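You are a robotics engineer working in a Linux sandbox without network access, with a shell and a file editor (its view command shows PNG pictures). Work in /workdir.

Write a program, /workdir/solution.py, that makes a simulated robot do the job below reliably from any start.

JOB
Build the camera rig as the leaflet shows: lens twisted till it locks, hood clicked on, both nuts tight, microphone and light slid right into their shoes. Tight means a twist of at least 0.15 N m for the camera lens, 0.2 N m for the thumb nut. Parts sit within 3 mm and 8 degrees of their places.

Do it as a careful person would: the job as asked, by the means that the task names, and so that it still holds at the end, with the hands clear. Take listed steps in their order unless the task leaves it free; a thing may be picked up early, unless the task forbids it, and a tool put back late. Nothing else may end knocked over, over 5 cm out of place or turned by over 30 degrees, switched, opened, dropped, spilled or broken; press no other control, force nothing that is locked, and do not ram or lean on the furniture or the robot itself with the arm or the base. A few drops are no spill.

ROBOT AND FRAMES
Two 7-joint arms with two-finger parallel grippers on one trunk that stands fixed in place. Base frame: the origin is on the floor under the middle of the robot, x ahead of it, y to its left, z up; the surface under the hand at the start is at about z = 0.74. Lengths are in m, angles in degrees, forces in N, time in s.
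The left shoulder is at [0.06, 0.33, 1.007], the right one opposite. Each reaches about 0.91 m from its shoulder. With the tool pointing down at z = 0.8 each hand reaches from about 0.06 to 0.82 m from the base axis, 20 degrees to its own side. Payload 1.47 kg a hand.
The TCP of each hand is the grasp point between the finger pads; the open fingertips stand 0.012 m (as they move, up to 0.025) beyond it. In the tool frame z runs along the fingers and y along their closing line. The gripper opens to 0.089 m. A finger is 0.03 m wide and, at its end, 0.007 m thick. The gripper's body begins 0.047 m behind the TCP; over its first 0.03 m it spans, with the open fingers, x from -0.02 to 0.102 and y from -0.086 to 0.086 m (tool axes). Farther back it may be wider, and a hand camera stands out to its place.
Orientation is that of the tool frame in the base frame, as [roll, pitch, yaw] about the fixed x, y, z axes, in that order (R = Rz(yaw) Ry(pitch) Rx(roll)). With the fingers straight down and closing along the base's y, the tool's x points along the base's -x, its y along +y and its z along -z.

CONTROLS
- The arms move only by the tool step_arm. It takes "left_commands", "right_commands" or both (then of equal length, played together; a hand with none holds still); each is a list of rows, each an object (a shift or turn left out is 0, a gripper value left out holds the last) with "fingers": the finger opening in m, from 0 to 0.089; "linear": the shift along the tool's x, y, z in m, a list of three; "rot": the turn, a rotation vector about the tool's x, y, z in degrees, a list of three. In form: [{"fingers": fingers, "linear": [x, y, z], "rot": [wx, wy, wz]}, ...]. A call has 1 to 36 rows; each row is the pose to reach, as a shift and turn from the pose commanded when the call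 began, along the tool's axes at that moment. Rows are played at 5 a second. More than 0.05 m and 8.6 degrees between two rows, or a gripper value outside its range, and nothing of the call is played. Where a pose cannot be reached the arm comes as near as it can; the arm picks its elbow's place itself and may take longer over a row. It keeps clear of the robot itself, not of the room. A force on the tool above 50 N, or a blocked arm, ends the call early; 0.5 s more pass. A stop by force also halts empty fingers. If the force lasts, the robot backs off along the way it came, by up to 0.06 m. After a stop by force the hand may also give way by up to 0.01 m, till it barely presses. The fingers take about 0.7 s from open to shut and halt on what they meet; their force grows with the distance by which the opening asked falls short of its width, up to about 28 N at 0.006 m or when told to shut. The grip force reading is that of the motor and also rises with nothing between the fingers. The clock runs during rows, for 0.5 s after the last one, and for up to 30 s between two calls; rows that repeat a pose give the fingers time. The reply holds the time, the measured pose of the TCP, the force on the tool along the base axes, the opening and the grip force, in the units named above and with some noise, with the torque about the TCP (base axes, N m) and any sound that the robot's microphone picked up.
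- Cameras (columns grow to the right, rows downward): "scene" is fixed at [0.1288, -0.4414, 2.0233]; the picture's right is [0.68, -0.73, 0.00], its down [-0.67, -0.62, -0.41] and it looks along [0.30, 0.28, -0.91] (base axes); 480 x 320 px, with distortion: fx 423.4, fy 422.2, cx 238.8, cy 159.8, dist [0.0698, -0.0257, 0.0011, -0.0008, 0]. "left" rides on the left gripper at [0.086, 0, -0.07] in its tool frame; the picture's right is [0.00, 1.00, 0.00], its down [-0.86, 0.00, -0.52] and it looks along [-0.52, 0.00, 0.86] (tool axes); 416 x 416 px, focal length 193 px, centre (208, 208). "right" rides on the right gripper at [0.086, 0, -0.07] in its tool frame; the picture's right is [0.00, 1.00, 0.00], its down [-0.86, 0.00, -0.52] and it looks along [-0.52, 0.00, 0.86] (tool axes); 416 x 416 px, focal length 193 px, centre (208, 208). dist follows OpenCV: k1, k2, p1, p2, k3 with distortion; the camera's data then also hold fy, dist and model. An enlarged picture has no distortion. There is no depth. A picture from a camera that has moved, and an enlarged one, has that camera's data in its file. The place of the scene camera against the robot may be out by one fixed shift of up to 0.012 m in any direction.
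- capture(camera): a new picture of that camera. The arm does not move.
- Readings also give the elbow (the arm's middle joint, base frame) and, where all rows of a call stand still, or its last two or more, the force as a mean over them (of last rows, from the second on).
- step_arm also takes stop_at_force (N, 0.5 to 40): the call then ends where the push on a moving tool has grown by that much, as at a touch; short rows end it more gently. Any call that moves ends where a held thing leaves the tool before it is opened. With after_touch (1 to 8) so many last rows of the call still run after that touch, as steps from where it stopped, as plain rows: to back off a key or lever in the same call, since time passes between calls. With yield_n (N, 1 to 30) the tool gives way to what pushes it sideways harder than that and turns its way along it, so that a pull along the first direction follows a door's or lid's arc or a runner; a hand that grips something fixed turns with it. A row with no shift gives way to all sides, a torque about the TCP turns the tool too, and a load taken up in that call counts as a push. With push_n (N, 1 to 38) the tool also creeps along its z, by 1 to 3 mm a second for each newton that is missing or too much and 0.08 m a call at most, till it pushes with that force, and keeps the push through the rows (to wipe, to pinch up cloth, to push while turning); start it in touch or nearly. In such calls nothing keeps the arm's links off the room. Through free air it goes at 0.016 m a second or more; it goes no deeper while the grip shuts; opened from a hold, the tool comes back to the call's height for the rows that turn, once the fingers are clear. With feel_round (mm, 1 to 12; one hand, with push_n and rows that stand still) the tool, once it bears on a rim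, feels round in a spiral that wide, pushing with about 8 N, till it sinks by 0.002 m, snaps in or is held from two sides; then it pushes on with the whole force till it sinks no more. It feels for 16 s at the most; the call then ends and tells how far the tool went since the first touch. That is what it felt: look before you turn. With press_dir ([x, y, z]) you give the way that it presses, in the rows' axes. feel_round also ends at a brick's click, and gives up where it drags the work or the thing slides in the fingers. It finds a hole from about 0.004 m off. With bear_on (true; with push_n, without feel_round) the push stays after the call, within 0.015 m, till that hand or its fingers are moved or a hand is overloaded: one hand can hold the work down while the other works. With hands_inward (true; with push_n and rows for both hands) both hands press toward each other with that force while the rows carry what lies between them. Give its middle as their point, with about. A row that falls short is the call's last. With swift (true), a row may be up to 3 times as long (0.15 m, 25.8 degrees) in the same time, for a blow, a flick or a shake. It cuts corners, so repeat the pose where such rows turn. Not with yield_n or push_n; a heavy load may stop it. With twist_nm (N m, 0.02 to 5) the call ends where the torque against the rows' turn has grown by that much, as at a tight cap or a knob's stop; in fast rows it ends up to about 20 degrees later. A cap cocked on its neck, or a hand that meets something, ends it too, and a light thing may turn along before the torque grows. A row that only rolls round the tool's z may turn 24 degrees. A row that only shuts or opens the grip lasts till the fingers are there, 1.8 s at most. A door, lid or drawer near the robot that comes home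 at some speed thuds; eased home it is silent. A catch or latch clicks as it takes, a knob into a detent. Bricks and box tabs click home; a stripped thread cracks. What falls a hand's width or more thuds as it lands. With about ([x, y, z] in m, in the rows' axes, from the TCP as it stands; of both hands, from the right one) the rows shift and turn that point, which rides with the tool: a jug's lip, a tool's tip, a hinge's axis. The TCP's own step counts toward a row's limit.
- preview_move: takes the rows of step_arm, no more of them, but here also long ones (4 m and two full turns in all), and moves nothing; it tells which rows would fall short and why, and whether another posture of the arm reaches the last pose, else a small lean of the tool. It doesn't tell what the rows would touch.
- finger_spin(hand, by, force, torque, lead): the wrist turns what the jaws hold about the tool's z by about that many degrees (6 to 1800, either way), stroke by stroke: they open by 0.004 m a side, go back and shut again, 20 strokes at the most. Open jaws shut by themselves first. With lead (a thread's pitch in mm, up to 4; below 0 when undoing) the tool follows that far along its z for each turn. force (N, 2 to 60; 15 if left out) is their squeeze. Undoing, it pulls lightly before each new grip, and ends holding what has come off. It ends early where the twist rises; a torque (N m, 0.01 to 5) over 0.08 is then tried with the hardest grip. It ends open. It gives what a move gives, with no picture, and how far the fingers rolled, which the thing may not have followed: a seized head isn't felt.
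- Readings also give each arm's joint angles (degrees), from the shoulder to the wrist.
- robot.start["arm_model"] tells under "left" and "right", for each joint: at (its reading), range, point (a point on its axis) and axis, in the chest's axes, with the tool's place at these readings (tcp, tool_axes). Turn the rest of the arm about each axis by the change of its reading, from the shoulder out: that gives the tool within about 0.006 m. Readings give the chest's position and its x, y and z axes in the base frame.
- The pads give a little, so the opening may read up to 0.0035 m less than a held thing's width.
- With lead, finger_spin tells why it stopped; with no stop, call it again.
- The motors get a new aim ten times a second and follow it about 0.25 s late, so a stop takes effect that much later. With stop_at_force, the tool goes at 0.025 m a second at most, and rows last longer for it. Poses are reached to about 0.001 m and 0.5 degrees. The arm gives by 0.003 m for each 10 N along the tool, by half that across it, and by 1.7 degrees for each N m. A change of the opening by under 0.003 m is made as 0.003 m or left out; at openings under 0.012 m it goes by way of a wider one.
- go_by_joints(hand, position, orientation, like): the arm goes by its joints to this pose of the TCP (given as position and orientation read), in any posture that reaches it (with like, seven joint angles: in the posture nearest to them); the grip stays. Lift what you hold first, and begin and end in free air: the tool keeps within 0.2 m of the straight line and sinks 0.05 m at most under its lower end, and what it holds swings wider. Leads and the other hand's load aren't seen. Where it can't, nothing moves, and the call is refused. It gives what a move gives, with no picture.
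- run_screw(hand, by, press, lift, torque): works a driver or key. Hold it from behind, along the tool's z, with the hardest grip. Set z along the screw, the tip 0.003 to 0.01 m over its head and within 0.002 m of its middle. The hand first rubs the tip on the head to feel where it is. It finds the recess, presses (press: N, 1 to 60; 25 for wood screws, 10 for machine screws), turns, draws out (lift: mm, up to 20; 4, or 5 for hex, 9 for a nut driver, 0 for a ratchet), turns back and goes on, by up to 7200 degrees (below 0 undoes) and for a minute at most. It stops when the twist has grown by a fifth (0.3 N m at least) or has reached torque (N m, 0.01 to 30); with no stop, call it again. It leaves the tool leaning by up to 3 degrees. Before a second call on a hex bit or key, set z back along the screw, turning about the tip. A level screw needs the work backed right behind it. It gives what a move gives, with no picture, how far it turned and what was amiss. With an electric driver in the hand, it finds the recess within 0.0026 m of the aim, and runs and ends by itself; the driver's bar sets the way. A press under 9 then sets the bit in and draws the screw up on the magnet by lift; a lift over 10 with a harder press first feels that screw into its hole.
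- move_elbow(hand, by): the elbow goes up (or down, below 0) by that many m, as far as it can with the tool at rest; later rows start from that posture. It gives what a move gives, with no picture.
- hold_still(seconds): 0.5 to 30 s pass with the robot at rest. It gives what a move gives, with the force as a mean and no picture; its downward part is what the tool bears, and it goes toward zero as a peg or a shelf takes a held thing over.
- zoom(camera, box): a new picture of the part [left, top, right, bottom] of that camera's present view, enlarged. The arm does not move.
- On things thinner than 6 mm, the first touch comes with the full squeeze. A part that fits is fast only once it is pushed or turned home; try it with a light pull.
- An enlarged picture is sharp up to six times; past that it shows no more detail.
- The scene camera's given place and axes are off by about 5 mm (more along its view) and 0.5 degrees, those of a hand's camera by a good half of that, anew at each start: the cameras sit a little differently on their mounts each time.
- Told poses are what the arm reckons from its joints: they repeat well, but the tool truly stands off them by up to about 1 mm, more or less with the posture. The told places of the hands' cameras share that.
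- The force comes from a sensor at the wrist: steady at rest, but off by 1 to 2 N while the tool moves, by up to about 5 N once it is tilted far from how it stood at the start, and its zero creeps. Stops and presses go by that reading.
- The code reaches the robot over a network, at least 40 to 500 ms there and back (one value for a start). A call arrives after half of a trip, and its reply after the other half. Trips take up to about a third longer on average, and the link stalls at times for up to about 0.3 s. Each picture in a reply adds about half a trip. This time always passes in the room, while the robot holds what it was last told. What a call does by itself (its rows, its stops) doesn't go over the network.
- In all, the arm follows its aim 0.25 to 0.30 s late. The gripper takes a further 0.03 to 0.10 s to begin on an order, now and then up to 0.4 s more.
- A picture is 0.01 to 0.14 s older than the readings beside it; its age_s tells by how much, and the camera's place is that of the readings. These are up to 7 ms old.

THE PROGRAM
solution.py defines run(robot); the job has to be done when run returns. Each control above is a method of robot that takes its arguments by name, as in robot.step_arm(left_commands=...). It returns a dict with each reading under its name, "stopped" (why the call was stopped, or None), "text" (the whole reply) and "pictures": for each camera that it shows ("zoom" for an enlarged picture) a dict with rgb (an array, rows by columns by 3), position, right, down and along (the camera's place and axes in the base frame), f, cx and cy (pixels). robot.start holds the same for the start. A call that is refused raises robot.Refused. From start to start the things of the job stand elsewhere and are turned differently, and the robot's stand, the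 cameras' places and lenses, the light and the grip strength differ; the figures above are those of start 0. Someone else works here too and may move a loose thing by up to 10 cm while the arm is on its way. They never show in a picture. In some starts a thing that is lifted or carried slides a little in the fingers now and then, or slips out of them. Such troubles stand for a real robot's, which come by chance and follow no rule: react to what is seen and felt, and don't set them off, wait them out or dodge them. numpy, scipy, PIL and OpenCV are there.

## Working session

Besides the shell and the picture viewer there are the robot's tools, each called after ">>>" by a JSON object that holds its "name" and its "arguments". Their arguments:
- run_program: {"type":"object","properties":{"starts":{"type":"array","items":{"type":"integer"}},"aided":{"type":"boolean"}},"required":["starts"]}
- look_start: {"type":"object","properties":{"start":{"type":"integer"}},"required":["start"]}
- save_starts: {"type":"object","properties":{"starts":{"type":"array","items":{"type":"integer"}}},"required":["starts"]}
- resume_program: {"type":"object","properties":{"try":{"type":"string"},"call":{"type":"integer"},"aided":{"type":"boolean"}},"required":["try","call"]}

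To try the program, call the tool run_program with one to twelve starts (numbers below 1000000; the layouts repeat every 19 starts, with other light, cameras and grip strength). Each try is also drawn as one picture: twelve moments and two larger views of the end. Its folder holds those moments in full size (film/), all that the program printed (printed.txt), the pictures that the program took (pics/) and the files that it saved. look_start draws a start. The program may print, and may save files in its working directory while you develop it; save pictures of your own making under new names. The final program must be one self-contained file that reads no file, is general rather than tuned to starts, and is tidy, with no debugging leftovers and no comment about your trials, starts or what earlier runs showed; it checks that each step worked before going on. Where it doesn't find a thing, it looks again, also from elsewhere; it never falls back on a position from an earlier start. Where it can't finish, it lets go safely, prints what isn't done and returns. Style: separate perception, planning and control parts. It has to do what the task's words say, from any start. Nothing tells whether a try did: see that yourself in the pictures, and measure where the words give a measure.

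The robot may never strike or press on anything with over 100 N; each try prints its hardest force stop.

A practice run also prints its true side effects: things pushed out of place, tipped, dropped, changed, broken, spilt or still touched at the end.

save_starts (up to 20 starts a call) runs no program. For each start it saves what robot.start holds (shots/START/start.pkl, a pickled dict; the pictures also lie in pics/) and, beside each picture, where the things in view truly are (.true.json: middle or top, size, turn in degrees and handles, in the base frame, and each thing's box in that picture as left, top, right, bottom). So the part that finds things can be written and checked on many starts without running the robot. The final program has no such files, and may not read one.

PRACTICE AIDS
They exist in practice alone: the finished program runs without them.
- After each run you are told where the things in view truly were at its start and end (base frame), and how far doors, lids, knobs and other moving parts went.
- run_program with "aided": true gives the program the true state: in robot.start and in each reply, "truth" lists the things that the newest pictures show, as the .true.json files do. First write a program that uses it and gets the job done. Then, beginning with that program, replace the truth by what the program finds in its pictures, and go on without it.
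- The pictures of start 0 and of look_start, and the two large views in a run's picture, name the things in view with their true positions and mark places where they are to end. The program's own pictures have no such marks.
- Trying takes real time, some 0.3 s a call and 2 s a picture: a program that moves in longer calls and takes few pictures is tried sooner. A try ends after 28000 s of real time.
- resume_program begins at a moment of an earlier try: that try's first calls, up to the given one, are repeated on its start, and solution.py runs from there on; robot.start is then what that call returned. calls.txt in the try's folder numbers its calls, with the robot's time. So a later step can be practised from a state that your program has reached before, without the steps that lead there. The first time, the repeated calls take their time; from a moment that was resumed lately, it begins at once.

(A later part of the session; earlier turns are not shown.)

```bash
cd /workdir; cat src/10_shape.py src/30_vision.py src/32_fit.py
```

```text
# ======================================================================================
# Models of the things
# ======================================================================================

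class Shape:
    """A thing as convex solids (which hide and collide) and edges (which are seen); built in mm."""

    SPACING = 1.5

    def __init__(self):
        self.solids, self.paints, self.colour = [], [], "dark"
        self.edges = np.zeros((0, 10))
        self.flanks = np.zeros((0, 8))

    def paint(self, colour):
        """Sets the colour of the solids that are added from here on."""
        self.colour = colour
        return self

    def solid(self, corners, at=np.eye(4)):
        self.solids.append(apply(at, np.asarray(corners, float) * MM))
        self.paints.append(self.colour)
        return self

    def _edge(self, points, tangents, outward, rounding, at):
        ones = np.ones((len(points), 1))
        rows = np.hstack([apply(at, points * MM), ones * tangents @ at[:3, :3].T,
                          ones * outward @ at[:3, :3].T, ones * rounding * MM])
        self.edges = np.vstack([self.edges, rows])

    def line(self, a, b, outward=(0, 0, 0), rounding=0.0, at=np.eye(4)):
        a, b = np.array(a, float), np.array(b, float)
        length = np.linalg.norm(b - a)
        n = max(1, int(round(length / (self.SPACING * (1 + length / 150)))) - 1)
        s = (np.arange(n)[:, None] + 1) / (n + 1)
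        self._edge(a + s * (b - a), unit(b - a), unit(outward), rounding, at)
        return self

    def circle(self, radius, z, at=np.eye(4)):
        a = np.linspace(0, 2 * np.pi, max(20, int(2 * np.pi * radius / self.SPACING)), endpoint=False)
        c, s = np.cos(a), np.sin(a)
        self._edge(np.column_stack([radius * c, radius * s, z + 0 * a]), np.column_stack([-s, c, 0 * a]),
                   np.zeros(3), 0.0, at)
        return self

    def box(self, xs, ys, zs, rounding=0.0, seen=True, at=np.eye(4)):
        low, high = np.sort([xs, ys, zs], 1).T
        middle, half = (low + high) / 2, (high - low) / 2 - rounding
        signs = np.array(list(itertools.product((-1, 1), repeat=3)))
        self.solid([middle + s * (half + rounding * e) for s in signs for e in np.eye(3)], at)
        for s, e in itertools.product(signs, np.eye(3)):
            if seen and s @ e < 0:
                self.line(middle + s * half, middle + (s + 2 * e) * half, s + e, rounding, at)
        return self

    def prism(self, polygon, z0, z1, at=np.eye(4)):
        self.solid([(*p, z) for p in polygon for z in (z0, z1)], at)
        for a, b in zip(polygon, polygon[1:] + polygon[:1]):
            self.line((*a, z0), (*b, z0), at=at).line((*a, z1), (*b, z1), at=at).line((*a, z0), (*a, z1), at=at)
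        return self

    def turned(self, profile, bore=0.0, at=np.eye(4)):
        """A convex body of revolution about z from (radius, z) pairs, with a bore if it is a ring."""
        a = np.linspace(0, 2 * np.pi, 25)
        rays = np.column_stack([np.cos(a), np.sin(a)])
        if bore:
            section = profile + [(bore + 0.3, profile[0][1]), (bore + 0.3, profile[-1][1])]
            for k in range(0, 24, 2):
                self.solid([(*(r * e), z) for r, z in section for e in rays[k:k + 3]], at)
        else:
            self.solid([(*(r * e), z) for r, z in profile for e in rays[1:]], at)
        for (r0, z0), (r1, z1) in zip(profile, profile[1:]):
            n = max(1, int(round((z1 - z0) / self.SPACING)))
            rows = [[*apply(at, (0, 0, (z0 + s * (z1 - z0)) * MM)), *at[:3, 2], (r0 + s * (r1 - r0)) * MM,
                     (r0 - r1) / (z1 - z0)] for s in (np.arange(n) + 0.5) / n]
            self.flanks = np.vstack([self.flanks, rows])
        return self

    def cylinder(self, radius, z0, z1, bore=0.0, at=np.eye(4)):
        self.turned([(radius, z0), (radius, z1)], bore, at)
        for r, z in itertools.product([radius, bore] if bore else [radius], (z0, z1)):
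            self.circle(r, z, at)
        return self

    def planes(self):
        """The faces of all solids as rows (normal, offset), and where each solid's rows begin."""
        faces = [np.unique(ConvexHull(s).equations.round(6), axis=0) for s in self.solids]
        return np.vstack(faces), np.cumsum([0] + [len(f) for f in faces[:-1]])

    def cloud(self):
        """Points all over the solids' faces."""
        points, spacing = [], 4 * MM
        for solid in self.solids:
            for a, b, c in solid[ConvexHull(solid).simplices]:
                n = int(max(np.linalg.norm(b - a), np.linalg.norm(c - a)) / spacing) + 1
                u, v = np.nonzero(np.add.outer(np.arange(n + 1), np.arange(n + 1)) <= n)
                points.append(a + np.outer(u / n, b - a) + np.outer(v / n, c - a))
        points = np.vstack(points)
        points = points[np.argsort(-np.linalg.norm(points - points.mean(0), axis=1))]
        return points[np.unique(np.round(points / spacing), axis=0, return_index=True)[1]]

    def crossings(self, points, eyes, grown=0.0):
        """For each point and solid, how far along the line to the eye it leaves the solid; 0 if it misses."""
        planes, first = self.planes
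        height = (points @ planes[:, :3].T + planes[:, 3] - grown).astype(np.float32)
        climb = ((eyes - points) @ planes[:, :3].T).astype(np.float32)
        meet = -height / np.where(np.abs(climb) < 1e-9, 1e-9, climb)
        enter = np.maximum.reduceat(np.where(climb <= -1e-9, meet, 0), first, axis=1)
        leave = np.minimum.reduceat(np.where(climb > -1e-9, meet, 1), first, axis=1)
        return np.where(np.maximum(enter, 0) < np.minimum(leave, 1), leave, 0)

    def hides(self, points, eye, grown):
        """Which points lie behind the solids, grown by that much, as seen from the eye."""
        corners = np.vstack(self.solids)
        ray = np.where(eye == points, 1e-9, eye - points)
        ends = np.stack([corners.min(0) - abs(grown) - points, corners.max(0) + abs(grown) - points]) / ray
        hidden = np.maximum(ends.min(0).max(1), 0) < np.minimum(ends.max(0).min(1), 1)
        if hidden.any():
            hidden[hidden] = self.crossings(points[hidden], eye, grown).any(1)
        return hidden

    def contours(self, eye):
        """All points that may make an edge from the eye, the directions across them, and which do."""
        p, outward, rounding = self.edges[:, :3], self.edges[:, 6:9], self.edges[:, 9:]
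        across = np.cross(self.edges[:, 3:6], unit(p - eye))
        oblique = np.linalg.norm(across, axis=1) > 0.25
        across = unit(across)
        side = np.sum(across * outward, 1, keepdims=True)
        on_contour = np.abs(side) > 0.72
        points, normals = [p + rounding * np.where(on_contour, across * np.sign(side), outward)], [across]
        valid = [oblique & (on_contour | (rounding < 0.7 * MM))[:, 0]]
        centre, axis, radius, slope = np.split(self.flanks, [3, 6, 7], axis=1)
        height = np.sum((eye - centre) * axis, 1, keepdims=True)
        radial = eye - centre - height * axis
        c = (radius - slope * height) / np.maximum(np.linalg.norm(radial, axis=1, keepdims=True), 1e-9)
        for way in (-1, 1):
            e = c * unit(radial) + way * np.sqrt(np.maximum(1 - c * c, 0)) * np.cross(axis, unit(radial))
            points.append(centre + radius * e)
            normals.append(unit(e + slope * axis))
            valid.append(np.abs(c[:, 0]) < 0.9)
        return np.vstack(points), np.vstack(normals), np.concatenate(valid)

    def outline(self, eye):
        """The edge points that show from the eye, each with the direction across its edge."""
        points, normals, keep = self.contours(eye)
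        keep[keep] = ~self.hides(points[keep], eye, -0.25 * MM)
        return points[keep], normals[keep]


# ======================================================================================
# Perception: pictures and the fitting of edges
# ======================================================================================

def camera_pose(picture):
    axes = np.column_stack([picture["right"], picture["down"], picture["along"]])
    return pose(Rotation.from_matrix(axes).as_matrix(), picture["position"])


class View:
    """A picture of a hand's camera.

    told is the camera's pose as the robot gives it, error the known part of the arm's error in that, and
    doubt the size of the rest in mm. grippers are the shapes and poses of the hands when it was taken.
    """

    def __init__(self, picture, hand, grippers):
        self.hand, self.grippers, self.told = hand, grippers, camera_pose(picture)
        self.error, self.doubt = np.eye(4), 0.5
        self.rgb = np.asarray(picture["rgb"])
        self.image = cv2.GaussianBlur(np.sqrt(self.rgb.astype(np.float32) + 4) * 16, (0, 0), 0.7)
        self.f = float(picture["f"])
        self.centre = np.array([picture["cx"], picture["cy"]], float) - 0.5

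    @property
    def camera(self):
        return self.told @ self.hand.flaw @ self.error

    def project(self, points):
        """Pixels of points given in the camera's frame."""
        return points[..., :2] / np.maximum(points[..., 2:], 1e-3) * self.f + self.centre

    def holds(self, pixels, margin=0):
        size = np.array(self.rgb.shape[1::-1]) - 1
        return ((pixels >= margin) & (pixels <= size - margin)).all(-1)

    def open_pixels(self):
        """Which pixels show the room and not a gripper."""
        mask = np.ones(self.rgb.shape[:2], np.uint8)
        for shape, at in self.grippers:
            for solid in shape.solids:
                corners = apply(inverse(self.told) @ at, solid)
                if corners[:, 2].min() > 0.01:
                    cv2.fillConvexPoly(mask, cv2.convexHull(self.project(corners).astype(np.int32)), 0)
        mask[int(self.centre[1] + 0.7 * self.f):] = 0
        return cv2.erode(mask, np.ones((11, 11), np.uint8))

    def homography(self, plane):
        """Takes the coordinates (u, v, 1) of a plane, given by its two steps and its origin, to pixels."""
        camera = self.camera
        lens = np.array([[self.f, 0, self.centre[0]], [0, self.f, self.centre[1]], [0, 0, 1]])
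        return lens @ camera[:3, :3].T @ np.column_stack([plane[0], plane[1], plane[2] - camera[:3, 3]])

    def sample(self, image, pixels):
        pixels = pixels.astype(np.float32)
        return cv2.remap(image, pixels[..., 0], pixels[..., 1], cv2.INTER_LINEAR, borderMode=cv2.BORDER_REPLICATE)

    def edge_maps(self):
        """How clear an edge each pixel is, from 0 to 1, across each of eight directions."""
        down, right = np.gradient(cv2.GaussianBlur(self.image, (0, 0), 0.8), axis=(0, 1))
        slopes = [np.linalg.norm(right * np.cos(a) + down * np.sin(a), axis=2) for a in np.arange(8) * np.pi / 8]
        return [np.clip((2 * slopes[k] - slopes[k - 4]) / 6 - 0.3, 0, 1).astype(np.float32) for k in range(8)]

    def edge_strength(self, pixels, normals, blur):
        """The edge maps at sets of pixels, each pixel in the direction of its normal."""
        directions = np.round(np.arctan2(normals[:, 1], normals[:, 0]) / (np.pi / 8)).astype(int) % 8
        strength = np.zeros(pixels.shape[:2], np.float32)
        for k in np.unique(directions):
            edges = cv2.GaussianBlur(self.edge_maps[k], (0, 0), 0.7 * blur)
            strength[:, directions == k] = self.sample(np.sqrt(edges), pixels[:, directions == k])
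        return strength * self.holds(pixels)


class Outline:
    """The edges of one shape in one view.

    placing(x) is the shape's pose in the camera's frame; it depends on the unknowns x that are listed.
    """

    CONTRAST = 2.0

    def __init__(self, view, shape, placing, unknowns, covers):
        self.view, self.shape, self.placing, self.unknowns, self.covers = view, shape, placing, unknowns, covers

    def trace(self, x):
        """Works out which edge points show when the unknowns are x."""
        t = self.placing(x)
        points, across = self.shape.outline(inverse(t)[:3, 3])
        seen = apply(t, points)
        keep = self.view.holds(self.view.project(seen), 4) & (seen[:, 2] > 0.03)
        for shape, at in self.covers:
            if keep.any():
                keep[keep] = ~shape.hides(apply(inverse(at), seen[keep]), inverse(at)[:3, 3], 1.0 * MM)
        self.points, seen = points[keep], seen[keep]
        self.normals = unit((across[keep] @ t[:3, :3].T)[:, :2])
        self.scale = self.view.f / seen[:, 2]

    def pixels(self, x):
        return self.view.project(apply(self.placing(x), self.points))

    def search(self, x, reach):
        """Finds for each point the picture's edge within that many metres across it."""
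        start = self.pixels(x)
        self.found = start
        self.strength = self.hits = np.zeros(len(start))
        if not len(start):
            return
        window = np.maximum(reach * self.scale, 1.5)[:, None]
        half = int(min(window.max(), 60)) + 2
        steps = np.arange(-half, half + 1.0)
        line = start[:, None] + steps[:, None] * self.normals[:, None]
        side = self.normals[:, None, ::-1] * (1, -1)
        profile = sum(self.view.sample(self.view.image, line + k * side) for k in (-1.5, 0, 1.5)) / 3
        slope = np.linalg.norm(np.gradient(profile, axis=1), axis=2) / np.sqrt(3)
        left, middle, right = slope[:, :-2], slope[:, 1:-1], slope[:, 2:]
        peak = (middle >= left) & (middle > right) & (np.abs(steps[1:-1]) <= window)
        merit = peak * np.sqrt(middle) * np.exp(-(steps[1:-1] / window) ** 2)
        pick = np.arange(len(start)), merit.argmax(1)
        a, b, c = left[pick], middle[pick], right[pick]
        offset = steps[1:-1][pick[1]] + np.clip(0.5 * (c - a) / np.maximum(2 * b - a - c, 1e-6), -0.5, 0.5)
        self.found = start + offset[:, None] * self.normals
        self.strength = (merit[pick] > 0) * np.clip((b - 0.4 * self.CONTRAST) / self.CONTRAST, 0, 1)

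    def misfit(self, x):
        """How far each point is from its edge, in metres."""
        return np.sum((self.pixels(x) - self.found) * self.normals, 1) / self.scale

    def slopes(self, x, spread):
        """How the misfits change with each unknown, counted in its spread."""
        here, slopes = self.misfit(x), np.zeros((len(self.points), len(x)))
        for k in self.unknowns[spread[self.unknowns] > 0]:
            slopes[:, k] = (self.misfit(x + 1e-3 * spread * (np.arange(len(x)) == k)) - here) / 1e-3
        return slopes


def fit_edges(outlines, spread, reaches):
    """Finds the unknowns that lay the outlines on the pictures' edges.

    spread is how far each unknown may be expected from 0; reaches are the search distances in mm,
    one for each round.
    """
    x, traced = np.zeros(len(spread)), np.inf
    for reach in np.array(reaches) * MM:
        for outline in outlines:
            if reach < 0.6 * traced or reach > 3 * MM:
                outline.trace(x)
            outline.search(x, reach)
        traced = reach if reach < 0.6 * traced else traced
        used = [o for o in outlines if len(o.points)]
        if not used:
            break
        strength = np.concatenate([o.strength for o in used])
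        pixel = 1 / np.concatenate([o.scale for o in used])
        r = np.concatenate([o.misfit(x) for o in used])
        jacobian = np.vstack([o.slopes(x, spread) for o in used])
        step = np.zeros(len(x))
        for width in (0.6, 0.45, 0.3, 0.3):
            outlier = (r + jacobian @ step) / np.hypot(width * reach, 0.5 * pixel)
            weight = strength / (pixel ** 2 + (0.25 * MM) ** 2) / (1 + outlier ** 2) ** 2
            normal = jacobian.T @ (jacobian * weight[:, None]) + np.eye(len(x))
            step = -np.linalg.solve(normal, jacobian.T @ (weight * r) + x / np.maximum(spread, 1e-12))
        x = x + step * spread
        for o in used:
            o.hits = o.strength * (np.abs(o.misfit(x)) < np.hypot(0.4 * MM, 0.9 / o.scale))
    return x


class Freedom:
    """How a thing may lie off its known pose: shifts in mm and turns in degrees, along and about some axes.

    plane names the two shifts and the turn in which it may also have gone far.
    """

    def __init__(self, thing, axes, shifts, turns, plane=None):
        self.thing, self.axes, self.plane = thing, axes, plane
        self.spread = np.concatenate([np.multiply(shifts, MM), np.radians(turns)])

    @classmethod
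    def resting(cls, thing, play=3.0):
        axes = pose(position=thing.middle() * (1, 1, 0) + TABLE_Z * EZ)
        spin = 0 if thing.kind.round and abs(thing.pose[2, 2]) > 0.9 else np.degrees(play * MM / thing.kind.radius)
        lean = 2.0 if thing.name == "filter" or thing.pose[2, 2] < 0.9 else 0.15
        return cls(thing, axes, (play, play, 0.5), (lean, lean, spin), [0, 1, 5])

    @classmethod
    def seated(cls, thing, play=0.0, lean=0.0):
        return cls(thing, thing.pose, [play] * 3, (lean, lean, 0 if thing.kind.round else lean))

    @classmethod
    def held(cls, thing, play=1.5):
        axes = thing.carrier.pose @ shift(z=0.01)
        return cls(thing, axes, (play, 0.5, play), (0.4 * play, 1.6 * play, 0.4 * play), [0, 2, 4])

    def moves(self, span, degrees):
        """A grid of moves in the plane, up to a span in mm and an angle; also each one's grid indices."""
        count = int(min(np.radians(degrees) * self.thing.kind.radius / (2 * MM), 10)) if self.spread[self.plane[2]] else 0
        grid = np.mgrid[-(span // 2):span // 2 + 1, -(span // 2):span // 2 + 1, -count:count + 1].reshape(3, -1).T
        vectors = np.zeros((len(grid), 6))
        vectors[:, self.plane] = grid * (2 * MM, 2 * MM, np.radians(degrees) / max(count, 1))
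        moves = np.tile(np.eye(4), (len(grid), 1, 1))
        moves[:, :3, :3], moves[:, :3, 3] = Rotation.from_rotvec(vectors[:, 3:]).as_matrix(), vectors[:, :3]
        return self.axes @ moves @ inverse(self.axes), grid


def outline_of(view, thing, covers, placing, unknowns=None):
    others = view.grippers + [(t.shape, t.pose) for t in covers if t is not thing]
    return Outline(view, thing.shape, placing, unknowns, [(shape, inverse(view.camera) @ at) for shape, at in others])


def likely_moves(views, things, covers, moves, grid, count):
    """Of a grid of moves, the few that lay the things' outlines best on the views' edges."""
    scores = np.zeros(len(moves))
    for view, thing in itertools.product(views, things):
        outline = outline_of(view, thing, covers, lambda _: inverse(view.camera) @ thing.pose)
        outline.trace(None)
        if len(outline.points):
            stride = len(outline.points) // 150 + 1
            seen = inverse(view.camera) @ moves @ thing.pose
            pixels = view.project(outline.points[::stride] @ seen[:, :3, :3].transpose(0, 2, 1) + seen[:, None, :3, 3])
            scores += stride * view.edge_strength(pixels, outline.normals[::stride], np.median(outline.scale) * MM).sum(1)
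    chosen = []
    for _ in range(count):
        chosen.append(moves[scores.argmax()])
        scores[np.abs(grid - grid[scores.argmax()]).max(1) < 2] = -np.inf
    return np.array(chosen)


def support(hits, expected=0):
    """The share of an outline's points that lie on edges."""
    return hits.sum() / max(len(hits), expected, 25)


def fit_things(views, freedoms, reaches, covers=(), calibrate=(), align=False):
    """Moves the things till their edges lie on those of the views; a thing takes along what is fitted to it.

    Each view but the first may be off by its arm's own error, which align corrects for good. The cameras
    of the hands named under calibrate are fitted, too. Gives how well each point of an outline lies on an
    edge, for each thing and (under None) for all of them.
    """
    spreads = {f.thing: f.spread for f in freedoms}
    spreads.update({view: view.doubt * np.repeat((MM, 0.002), 3) for view in views[1:]})
    spreads.update({hand: [2.5 * MM] * 3 + [0.006] * 3 for hand in calibrate})
    spreads = {key: spread for key, spread in spreads.items() if np.any(spread)}
    slots = {key: slice(6 * k, 6 * k + 6) for k, key in enumerate(spreads)}
    axes = {f.thing: (f.axes, inverse(f.axes)) for f in freedoms if f.thing in slots}

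    def wobble(key, x):
        return small_motion(x[slots[key]]) if key in slots else np.eye(4)

    def motion(thing, x):
        own = axes[thing][0] @ wobble(thing, x) @ axes[thing][1] if thing in axes else np.eye(4)
        return motion(thing.carrier, x) @ own if thing.fitted else own

    def outline(view, thing):
        camera, at, keys = view.camera, thing.pose, [view, view.hand, thing]
        while keys[-1].fitted:
            keys.append(keys[-1].carrier)
        return outline_of(view, thing, covers,
                          lambda x: inverse(camera @ wobble(view.hand, x) @ wobble(view, x)) @ motion(thing, x) @ at,
                          np.concatenate([np.r_[slots[key]] for key in keys if key in slots]))

    outlines = {f.thing: [outline(view, f.thing) for view in views] for f in freedoms}
    outlines[None] = sum(outlines.values(), [])
    x = fit_edges(outlines[None], np.concatenate(list(spreads.values())), reaches)
    poses = {thing: motion(thing, x) @ thing.pose for thing in axes}
    for thing in sorted(poses, key=Thing.depth):
        thing.put(poses[thing], thing.carrier)
    for hand in calibrate:
        hand.flaw = hand.flaw @ wobble(hand, x)
    for view in views[1:] if align else ():
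        view.error, view.doubt = view.error @ wobble(view, x), 0.05
    return {thing: np.concatenate([o.hits for o in group]) for thing, group in outlines.items()}
```

```bash
cd /workdir; cat src/34_find.py src/36_eyes.py src/40_kin.py
```

```text
# ======================================================================================
# Perception: finding things on the table
# ======================================================================================

# Spans of brightness, redness and blueness of each paint, as logarithms against the table's colour.
PAINTS = {
    "table": ((-0.3, 0.25), (-0.03, 0.04), (-0.05, 0.025)),
    "dark": ((-4, -0.75), (-0.06, 0.08), (-0.06, 0.07)),
    "slate": ((-0.85, -0.28), (-0.08, 0.0), (0.055, 0.15)),
    "foam": ((-1.2, -0.55), (-0.06, 0.02), (0.0, 0.09)),
    "metal": ((-0.8, 0.8), (-0.06, 0.01), (0.02, 0.1)),
    "panel": ((-1.2, -0.4), (-0.02, 0.1), (-0.2, 0.0)),
    "glass": ((-1.5, -0.6), (-0.8, -0.15), (0.12, 0.34)),
    "blue": ((-1.2, 0.0), (-0.6, -0.08), (0.2, 0.8)),
    "red": ((-1.6, 0.1), (0.25, 1.6), (-0.1, 0.1)),
    "wood": ((-1.3, -0.1), (0.18, 0.35), (-0.45, -0.15)),
    "amber": ((-1.1, 0.0), (0.34, 0.65), (-1.4, -0.4)),
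}


def paint_maps(view):
    """For each paint, how well each pixel matches it, from 0 to 1."""
    rgb = cv2.GaussianBlur(view.rgb.astype(np.float32), (0, 0), 0.8) + 8
    pixels = rgb[view.open_pixels() > 0]
    grey = pixels[np.ptp(pixels, axis=1) < 0.2 * pixels.mean(1)]
    table = np.median(grey[grey.mean(1) > 0.7 * np.percentile(grey.mean(1), 97)], 0) if len(grey) else 170
    rgb = rgb / np.float32(table)
    features = np.log(np.dstack([rgb.mean(2), rgb[..., 0] / rgb[..., 1], rgb[..., 2] / rgb[..., 1]]))
    maps = []
    for spans in np.float32(list(PAINTS.values())):
        excess = (features - np.clip(features, spans[:, 0], spans[:, 1])) / np.float32((0.12, 0.04, 0.022))
        maps.append(np.exp(-0.5 * np.sum(excess ** 2, 2)))
    return maps


def nearest_views(views, point, count):
    """The views that show a point largest."""
    seeing = []
    for view in views:
        seen = apply(inverse(view.camera), point)
        if view.holds(view.project(seen), 12) and view.open_pixels()[tuple(view.project(seen)[::-1].astype(int))]:
            seeing.append((np.linalg.norm(seen) / view.f, view))
    return [view for _, view in sorted(seeing, key=lambda s: s[0])[:count]]


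class Chart:
    """The space over the table in cells, coloured from several views.

    Layer 0 tells whether some view sees bare table through the cell, the others how many see each paint.
    """

    CELL, STOREY, STOREYS = 2.5 * MM, 5 * MM, 30
    CORNER, SIZE = np.array([0.12, -0.76]), (400, 520)

    def __init__(self, views):
        self.views = views
        pictures = []
        for view in views:
            seen = view.open_pixels().astype(np.float32)
            layers = [m * seen for m in paint_maps(view)] + [seen]
            pictures.append([np.uint8(255 * np.dstack(layers[k:k + 4])) for k in range(0, 12, 4)])
        self.cells = np.zeros((len(PAINTS), self.STOREYS, *self.SIZE), np.uint8)
        for k in range(self.STOREYS):
            plane = self.CELL * EY, self.CELL * EX, np.array([*self.CORNER, TABLE_Z + k * self.STOREY])
            total = np.zeros((3, *self.SIZE, 4), np.uint16)
            for view, picture in zip(views, pictures):
                warped = [cv2.warpPerspective(p, view.homography(plane), self.SIZE[::-1],
                                              flags=cv2.INTER_LINEAR | cv2.WARP_INVERSE_MAP) for p in picture]
                total += warped
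                np.maximum(self.cells[0, k], warped[0][..., 0], out=self.cells[0, k])
            total = np.moveaxis(total, 3, 1).reshape(12, *self.SIZE).astype(np.float32)
            self.cells[1:, k] = 255 * total[1:-1] / np.maximum(total[-1], 300)

    def cells_of(self, points):
        return tuple(np.clip(np.round((points[:, :2] - self.CORNER) / self.CELL), 0, np.array(self.SIZE) - 1).astype(int).T)

    def room(self, parts):
        """Points on everything but the parts, and points of the table's top that nothing else takes up.

        What lies beyond the farthest part counts as a bank that rises from there.
        """
        clouds = np.vstack([part.cloud() for part in parts])
        own = np.zeros(self.SIZE, bool)
        own[self.cells_of(clouds)] = True
        own = ndimage.distance_transform_edt(~own) * self.CELL
        foot = clouds[:, 0].max() + 0.02
        bare = ndimage.binary_opening(self.cells[0, 0] > 128, iterations=3)
        bare[int((foot - self.CORNER[0]) / self.CELL):] = False
        patches = ndimage.label(bare)[0]
        outline = cv2.convexHull(np.argwhere(patches == np.bincount(patches[bare]).argmax())[:, ::-1].astype(np.int32))
        top = ndimage.binary_erosion(cv2.fillConvexPoly(np.zeros(self.SIZE, np.uint8), outline, 1), iterations=3)
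        foreign = ndimage.binary_opening(top & (self.cells[0, 0] < 128) & (own > 0.012), iterations=3)
        solid = (self.cells[0] < 128) & ndimage.binary_dilation(foreign, iterations=6) & (own > 0.008)
        solid = np.logical_and.accumulate(solid | (np.arange(self.STOREYS) < 6)[:, None, None]) & solid
        k, i, j = np.nonzero((solid & ~ndimage.binary_erosion(solid))[:, ::2, ::2])
        clutter = np.column_stack([self.CORNER + 2 * self.CELL * np.column_stack([i, j]), TABLE_Z + k * self.STOREY])
        y, height = np.meshgrid(np.arange(-0.8, 0.5, 0.012), np.arange(0, 0.28, 0.01))
        bank = np.column_stack([foot + 0.7 * height.ravel(), y.ravel(), TABLE_Z + height.ravel()])
        free = top & (bare | (own < 0.012)) & ~ndimage.binary_dilation(foreign, iterations=6)
        return np.vstack([clutter, bank]), self.CORNER + self.CELL * np.argwhere(ndimage.binary_erosion(free, iterations=2))

    @staticmethod
    def stencil(kind, rest):
        """Points in a resting thing that show its paints from above, and points round it (paint 0)."""
        shape, dice = kind.shape_at(rest), np.random.default_rng(0)
        n = int(kind.radius / (2 * MM)) + 6
        xy = np.stack(np.meshgrid(*[np.arange(-n, n + 1) * 2 * MM] * 2, indexing="ij"), -1)
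        feet = np.column_stack([xy.reshape(-1, 2) + apply(rest, kind.middle)[:2], np.full(xy.size // 2, -MM)])
        tops = 0.2 * shape.crossings(apply(inverse(rest), feet), apply(inverse(rest), feet + 0.2 * EZ))
        top = tops.max(1).reshape(xy.shape[:2])
        paint = np.array([list(PAINTS).index(p) for p in shape.paints])[tops.argmax(1)].reshape(top.shape)
        low = 0.9 if len(set(kind.shape.paints)) > 1 else 0.1 if shape is kind.shape else 0.5
        away, nearest = ndimage.distance_transform_edt(top == 0, return_indices=True)
        groups = [(0, (away >= 2.5) & (away <= 4), 0.85 * top[tuple(nearest)])]
        for p in np.unique(paint[top > 0]):
            area = (top > 0) & (paint == p)
            core = ndimage.binary_erosion(area)
            groups.append((p, core if core.sum() > 0.3 * area.sum() else area, dice.uniform(low, 0.95, top.shape) * top))
        rows = []
        for p, area, z in groups:
            count = 40 if p == 0 else int(np.clip(5 * area.sum() ** 0.4, 4, 60))
            rows.append(dice.permutation(np.column_stack([xy[area], z[area], np.full(area.sum(), p)]))[:count])
        return np.vstack(rows)

    def matches(self, kind, rest, count):
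        """The places where a thing resting that way fits the colours best, as (score, pose)."""
        stencil, edge = self.stencil(kind, rest), 52
        storeys = np.clip(np.round(stencil[:, 2] / self.STOREY), 0, self.STOREYS - 1).astype(int)
        paints, (rows, columns) = stencil[:, 3].astype(int), np.array(self.SIZE) - 2 * edge
        upright = abs(rest[2, 2]) > 0.9
        period = 180 if kind.round or (kind.fold == 2 and upright) else 360
        turns = 1 if kind.round and upright else int(max(36, kind.radius / (1.6 * MM)) * period / 360)
        found = []
        for yaw in np.arange(turns) * period / turns:
            steps = np.clip(np.round(stencil[:, :2] @ turn(EZ, yaw)[:2, :2].T / self.CELL) + edge, 0, 2 * edge)
            sums = np.zeros((2, rows, columns), np.uint16)
            for paint, storey, (i, j) in zip(paints, storeys, steps.astype(int)):
                sums[min(paint, 1)] += self.cells[paint, storey, i:i + rows, j:j + columns]
            score = sums[0].astype(np.float32) * sums[1] / (255 ** 2 * np.sum(paints == 0) * np.sum(paints > 0))
            for _ in range(count):
                cell = np.array(np.unravel_index(score.argmax(), score.shape))
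                found.append((score.max(), self.CORNER + (cell + edge) * self.CELL, yaw))
                score[max(cell[0] - 10, 0):cell[0] + 11, max(cell[1] - 10, 0):cell[1] + 11] = 0
        best = []
        for score, xy, yaw in sorted(found, key=lambda f: -f[0]):
            if all(np.linalg.norm(xy - b[1]) > 0.02 or abs(wrap(yaw - b[2], period)) > 50 for b in best):
                best.append((score, xy, yaw))
                if len(best) == count:
                    break
        centring = shift(*-apply(rest, kind.middle)[:2]) @ rest
        return [(score, flat_pose(*xy, yaw) @ centring) for score, xy, yaw in best]

    def find(self, thing, others, rests):
        """Looks for a thing apart from the others; gives the best merit and pose."""
        taken = cKDTree(np.vstack([t.cloud() for t in others] + [np.zeros((1, 3))]))
        candidates = [(score * (1 if rest is thing.kind.rests[0] else 0.9), where)
                      for rest in rests for score, where in self.matches(thing.kind, rest, 6)
                      if np.mean(taken.query(apply(where, thing.kind.cloud[::5]))[0] < 4 * MM) < 0.2]
        candidates.sort(key=lambda c: -c[0])
        trial, best = Thing(thing.name, thing.kind), (0.0, None)
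        for score, where in candidates[:6]:
            trial.put(where)
            views = nearest_views(self.views, trial.middle(), 4)
            if views and score > max(0.6 * candidates[0][0], 0.15):
                hits = fit_things(views, [Freedom.resting(trial, 5)], (7, 5, 3, 2, 2), others)[trial]
                best = max(best, (score * support(hits), trial.pose), key=lambda b: b[0])
        return best


class Eyes:
    """Takes pictures with the hands' cameras and keeps the world's poses true to them."""

    SEEN, DOUBT = 0.5, 0.08
    NEAR = (2.5, 1.8, 1.2, 0.8)

    def __init__(self, robot, world):
        self.robot, self.world = robot, world
        for hand in world.hands:
            hand.mount = inverse(hand.pose) @ camera_pose(robot.start["pictures"][hand.name])

    def look(self, hand, points=None):
        """A view from a hand: all of its picture, or an enlarged part that holds the points."""
        if points is None:
            picture = self.robot.capture(camera=hand.name)["pictures"][hand.name]
        else:
            wide = self.robot.start["pictures"][hand.name]
            size = len(wide["rgb"])
            seen = apply(inverse(hand.pose @ hand.mount), points)
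            pixels = np.clip(seen[:, :2] / np.maximum(seen[:, 2:], 0.02) * wide["f"] + size / 2, 0, size)
            side = int(np.clip(1.15 * np.ptp(pixels, axis=0).max() + 16, 70, size))
            left, top = (int(v) for v in np.clip((pixels.min(0) + pixels.max(0) - side) / 2, 0, size - side))
            picture = self.robot.zoom(camera=hand.name, box=[left, top, left + side, top + side])["pictures"]["zoom"]
        hand.pose = camera_pose(picture) @ inverse(hand.mount)
        return View(picture, hand, [(gripper_shape(round(h.gap, 3)), h.pose) for h in self.world.hands])

    def fit(self, views, freedom, reaches=NEAR, more=(), align=False):
        """Fits a thing together with what is fitted to it; more are freedoms of such parts."""
        rigid = [Freedom.seated(t) for t in self.world.riders(freedom.thing) if t not in [f.thing for f in more]]
        return fit_things(views, [freedom, *more, *rigid], reaches, self.world.known(), align=align)

    def track(self, views, thing, freedom, play, span, degrees):
        """Fits a thing where it should be and at the likeliest poses round that; gives the support.

        Another pose has to fit clearly better to be believed.
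        """
        here, things = thing.pose, [thing] + self.world.riders(thing)
        hits = self.fit(views, freedom(thing, play))[None]
        best, where = support(hits), thing.pose
        needed = best + self.DOUBT
        for enough in (0.98, 0.9):
            if needed > enough:
                break
            thing.put(where, thing.carrier)
            moves = likely_moves(views, things, self.world.known(), *freedom(thing).moves(span, degrees), 5)
            for start in moves @ where:
                if np.abs(apply(start, thing.kind.cloud) - apply(where, thing.kind.cloud)).max() > 1.5 * MM:
                    thing.put(start, thing.carrier)
                    self.fit(views, freedom(thing, 2.0))
                    found = support(self.fit(views, freedom(thing, 1.0))[None], len(hits))
                    if found > needed:
                        needed, best, where = found, found, thing.pose
        thing.put(where if best > self.SEEN else here, thing.carrier)
        return best

    def locate(self, views, thing):
        """Measures a thing on the table near its known pose, either way round; tells whether it is there."""
        best = self.track(views, thing, Freedom.resting, 3.0, 14, 12)
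        if thing.kind.fold == 1 and thing is not self.world.base:
            here = thing.pose
            thing.put(turn_about(thing.middle(), EZ, 180) @ here)
            turned = self.track(views, thing, Freedom.resting, 3.0, 6, 4)
            if turned <= best:
                thing.put(here)
            best = max(best, turned)
        return best > self.SEEN

    def locate_held(self, views, thing):
        """Measures how a thing lies in the fingers, where it may have slid or swung; tells whether it shows."""
        return self.track(views, thing, Freedom.held, 0.7, 14, 30) > self.SEEN

    def locate_rig(self, views):
        """Measures the base with all that is fitted to it, and aligns the views on it; tells whether it shows."""
        base = self.world.base
        base.put(flat_pose(*base.pose[:2, 3], yaw_of(base.pose)))
        seen = self.track(views, base, Freedom.resting, 1.5, 12, 5) > self.SEEN
        if seen:
            self.fit(views, Freedom.resting(base, 0.5), align=True)
        return seen

    def misplacement(self, views, part):
        """How far from its seat the views show a fitted part, in metres and degrees; None if they don't show it."""
        hits = self.fit(views, Freedom.resting(self.world.base, 0.3), (3.5,) + self.NEAR, [Freedom.seated(part, 2, 2)])
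        middle = shift(*part.kind.middle)
        offset, part.local = difference(part.seat @ middle, part.local @ middle), part.seat
        self.sup = [round(support(hits[part]), 2), round(offset[0] * 1000, 1), round(offset[1], 1)]
        return offset if support(hits[part]) > self.SEEN else None

    def missed(self, views, thing):
        """Whether wide views that should show a thing on the table don't."""
        near, here = nearest_views(views, thing.middle(), 3), thing.pose
        if len(near) < 2:
            return False
        hits = self.fit(near, Freedom.resting(thing, 1.5), (2.5, 2))[None]
        thing.put(here)
        return support(hits) < 0.4

    def calibrate(self, views):
        """Fits how the cameras truly sit on the hands, from views of the base; tells whether they agree."""
        for reaches in ((13, 10, 7, 4, 3), (4,) + self.NEAR):
            hits = fit_things(views, [Freedom.resting(self.world.base, 5)], reaches, calibrate={v.hand for v in views})
        return support(hits[None]) > 0.68

    def search(self, chart, things, rests=None):
        """Finds lost things in a chart, the large ones first; those that don't show stay lost."""
        for thing in sorted(things, key=lambda t: -t.kind.radius):
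            merit, where = chart.find(thing, self.world.known(), thing.kind.rests[:rests])
            if merit > 0.3:
                thing.put(where)

# ======================================================================================
# Planning: arm kinematics
# ======================================================================================

def rotations(axis, angles):
    """A stack of rotations about the y axis (1) or the z axis (2); angles in radians."""
    c, s = np.cos(angles), np.sin(angles)
    r = np.zeros(np.shape(angles) + (3, 3))
    i, j = (2, 0) if axis == 1 else (0, 1)
    r[..., axis, axis] = 1
    r[..., i, i] = r[..., j, j] = c
    r[..., j, i], r[..., i, j] = s, -s
    return r


class Kinematics:
    """Forward and closed-form inverse kinematics of one arm; the last joint is the free one."""

    UPPER = np.array([0.0525, 0, 0.293])
    FORE = np.array([-0.0775, 0, 0.3425])
    HAND = np.array([-0.076, 0, 0.2468])
    TOOL = np.diag([-1.0, -1.0, 1.0])

    def __init__(self, start, hand):
        model = start["arm_model"][hand]
        self.shoulder = np.array(start["chest position"]) + model["point"][0]
        self.limits = np.array(model["range"], float)
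        self.side = 1.0 if hand == "left" else -1.0
        self.signs = np.where(np.arange(7) % 2 == 0, np.sign(model["axis"][0][2]), 1.0)

    def forward(self, joints):
        """The tool's pose, and the places of the shoulder, the elbow and the wrist."""
        q = np.radians(joints) * self.signs
        r = rotations(2, q[0]) @ rotations(1, q[1]) @ rotations(2, q[2])
        elbow = self.shoulder + r @ self.UPPER
        r = r @ rotations(1, q[3])
        wrist = elbow + r @ self.FORE
        r = r @ rotations(2, q[4]) @ rotations(1, q[5])
        tool = pose(r @ rotations(2, q[6]) @ self.TOOL, wrist + r @ self.HAND)
        return tool, np.array([self.shoulder, elbow, wrist])

    def postures(self, tool):
        """All postures that reach a pose, and how awkward each is."""
        q7 = np.radians(np.arange(-172.0, 173.0, 2.0))
        r6 = tool[:3, :3] @ self.TOOL @ rotations(2, -q7)
        span = tool[:3, 3] - r6 @ self.HAND - self.shoulder
        a, b = np.linalg.norm(self.UPPER), np.linalg.norm(self.FORE)
        bend = (np.sum(span ** 2, 1) - a * a - b * b) / (2 * a * b)
        from_other = np.linalg.norm((span + 2 * self.shoulder * EY)[:, :2], axis=1)
        keep = (np.abs(bend) < 0.985) & (from_other > 0.22)
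        q7, r6, u, bend = q7[keep], r6[keep], unit(span[keep]), np.arccos(bend[keep])
        q4 = bend + np.arctan2(*self.UPPER[::2]) - np.arctan2(*self.FORE[::2])
        r4 = rotations(1, q4)
        u3 = unit(self.UPPER + r4 @ self.FORE)
        v3 = np.cross(EY, u3)
        along, across = np.sum(r4[:, :, 2] * u3, 1), np.sum(r4[:, :, 2] * v3, 1)
        y6 = r6[:, :, 1]
        lean = np.sum(y6 * u, 1)
        e1 = unit(y6 - lean[:, None] * u)
        c = -along * lean / (across * np.sqrt(np.maximum(1 - lean ** 2, 1e-12)))
        s = np.sqrt(np.maximum(1 - c ** 2, 0))
        found, costs = [], []
        for way in (1, -1):
            v = c[:, None] * e1 + way * s[:, None] * np.cross(u, e1)
            r3 = np.stack([u, v, np.cross(u, v)], 2) @ np.stack([u3, v3, np.cross(u3, v3)], 1)
            wrist = np.swapaxes(r3 @ r4, 1, 2) @ r6
            q5 = np.arctan2(-wrist[:, 0, 1], wrist[:, 1, 1])
            q6 = np.arctan2(-wrist[:, 2, 0], wrist[:, 2, 2])
            level = unit(np.cross(EZ, u))
            swivel = np.degrees(np.arctan2(r3[:, 2, 1], np.sum(r3[:, :, 1] * level, 1)))
            for flip in (1, -1):
                q2 = flip * np.arccos(np.clip(r3[:, 2, 2], -1, 1))
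                q1 = np.arctan2(flip * r3[:, 1, 2], flip * r3[:, 0, 2])
                q3 = np.arctan2(flip * r3[:, 2, 1], -flip * r3[:, 2, 0])
                q = np.degrees(np.column_stack([q1, q2, q3, q4, q5, q6, q7])) * self.signs
                room = np.minimum(q - self.limits[:, 0], self.limits[:, 1] - q)
                good = (np.abs(c) < 1) & (room.min(1) > 4) & (np.abs(swivel) < 100)
                cost = (((swivel + self.side * 10) / 50) ** 2 + (q[:, 2] / 130) ** 2 + (q[:, 4] / 130) ** 2
                        + np.sum((np.maximum(35 - room, 0) / 20) ** 2, 1)
                        + (np.maximum(35 - np.degrees(bend), 0) / 15) ** 2
                        + (np.maximum(20 - q[:, 5], 0) / 40) ** 2)
                found.append(q[good])
                costs.append(cost[good])
        return np.vstack(found), np.concatenate(costs)

    def best(self, tool, near=None, weight=1.0):
        """The most comfortable posture for a pose and its cost; None if there is none."""
        q, cost = self.postures(tool)
        if not len(q):
            return None, np.inf
        moved = 0 if near is None else weight * np.sum(((q - near) / 150) ** 2, 1)
        k = np.argmin(cost + moved)
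        return q[k], cost[k]
```

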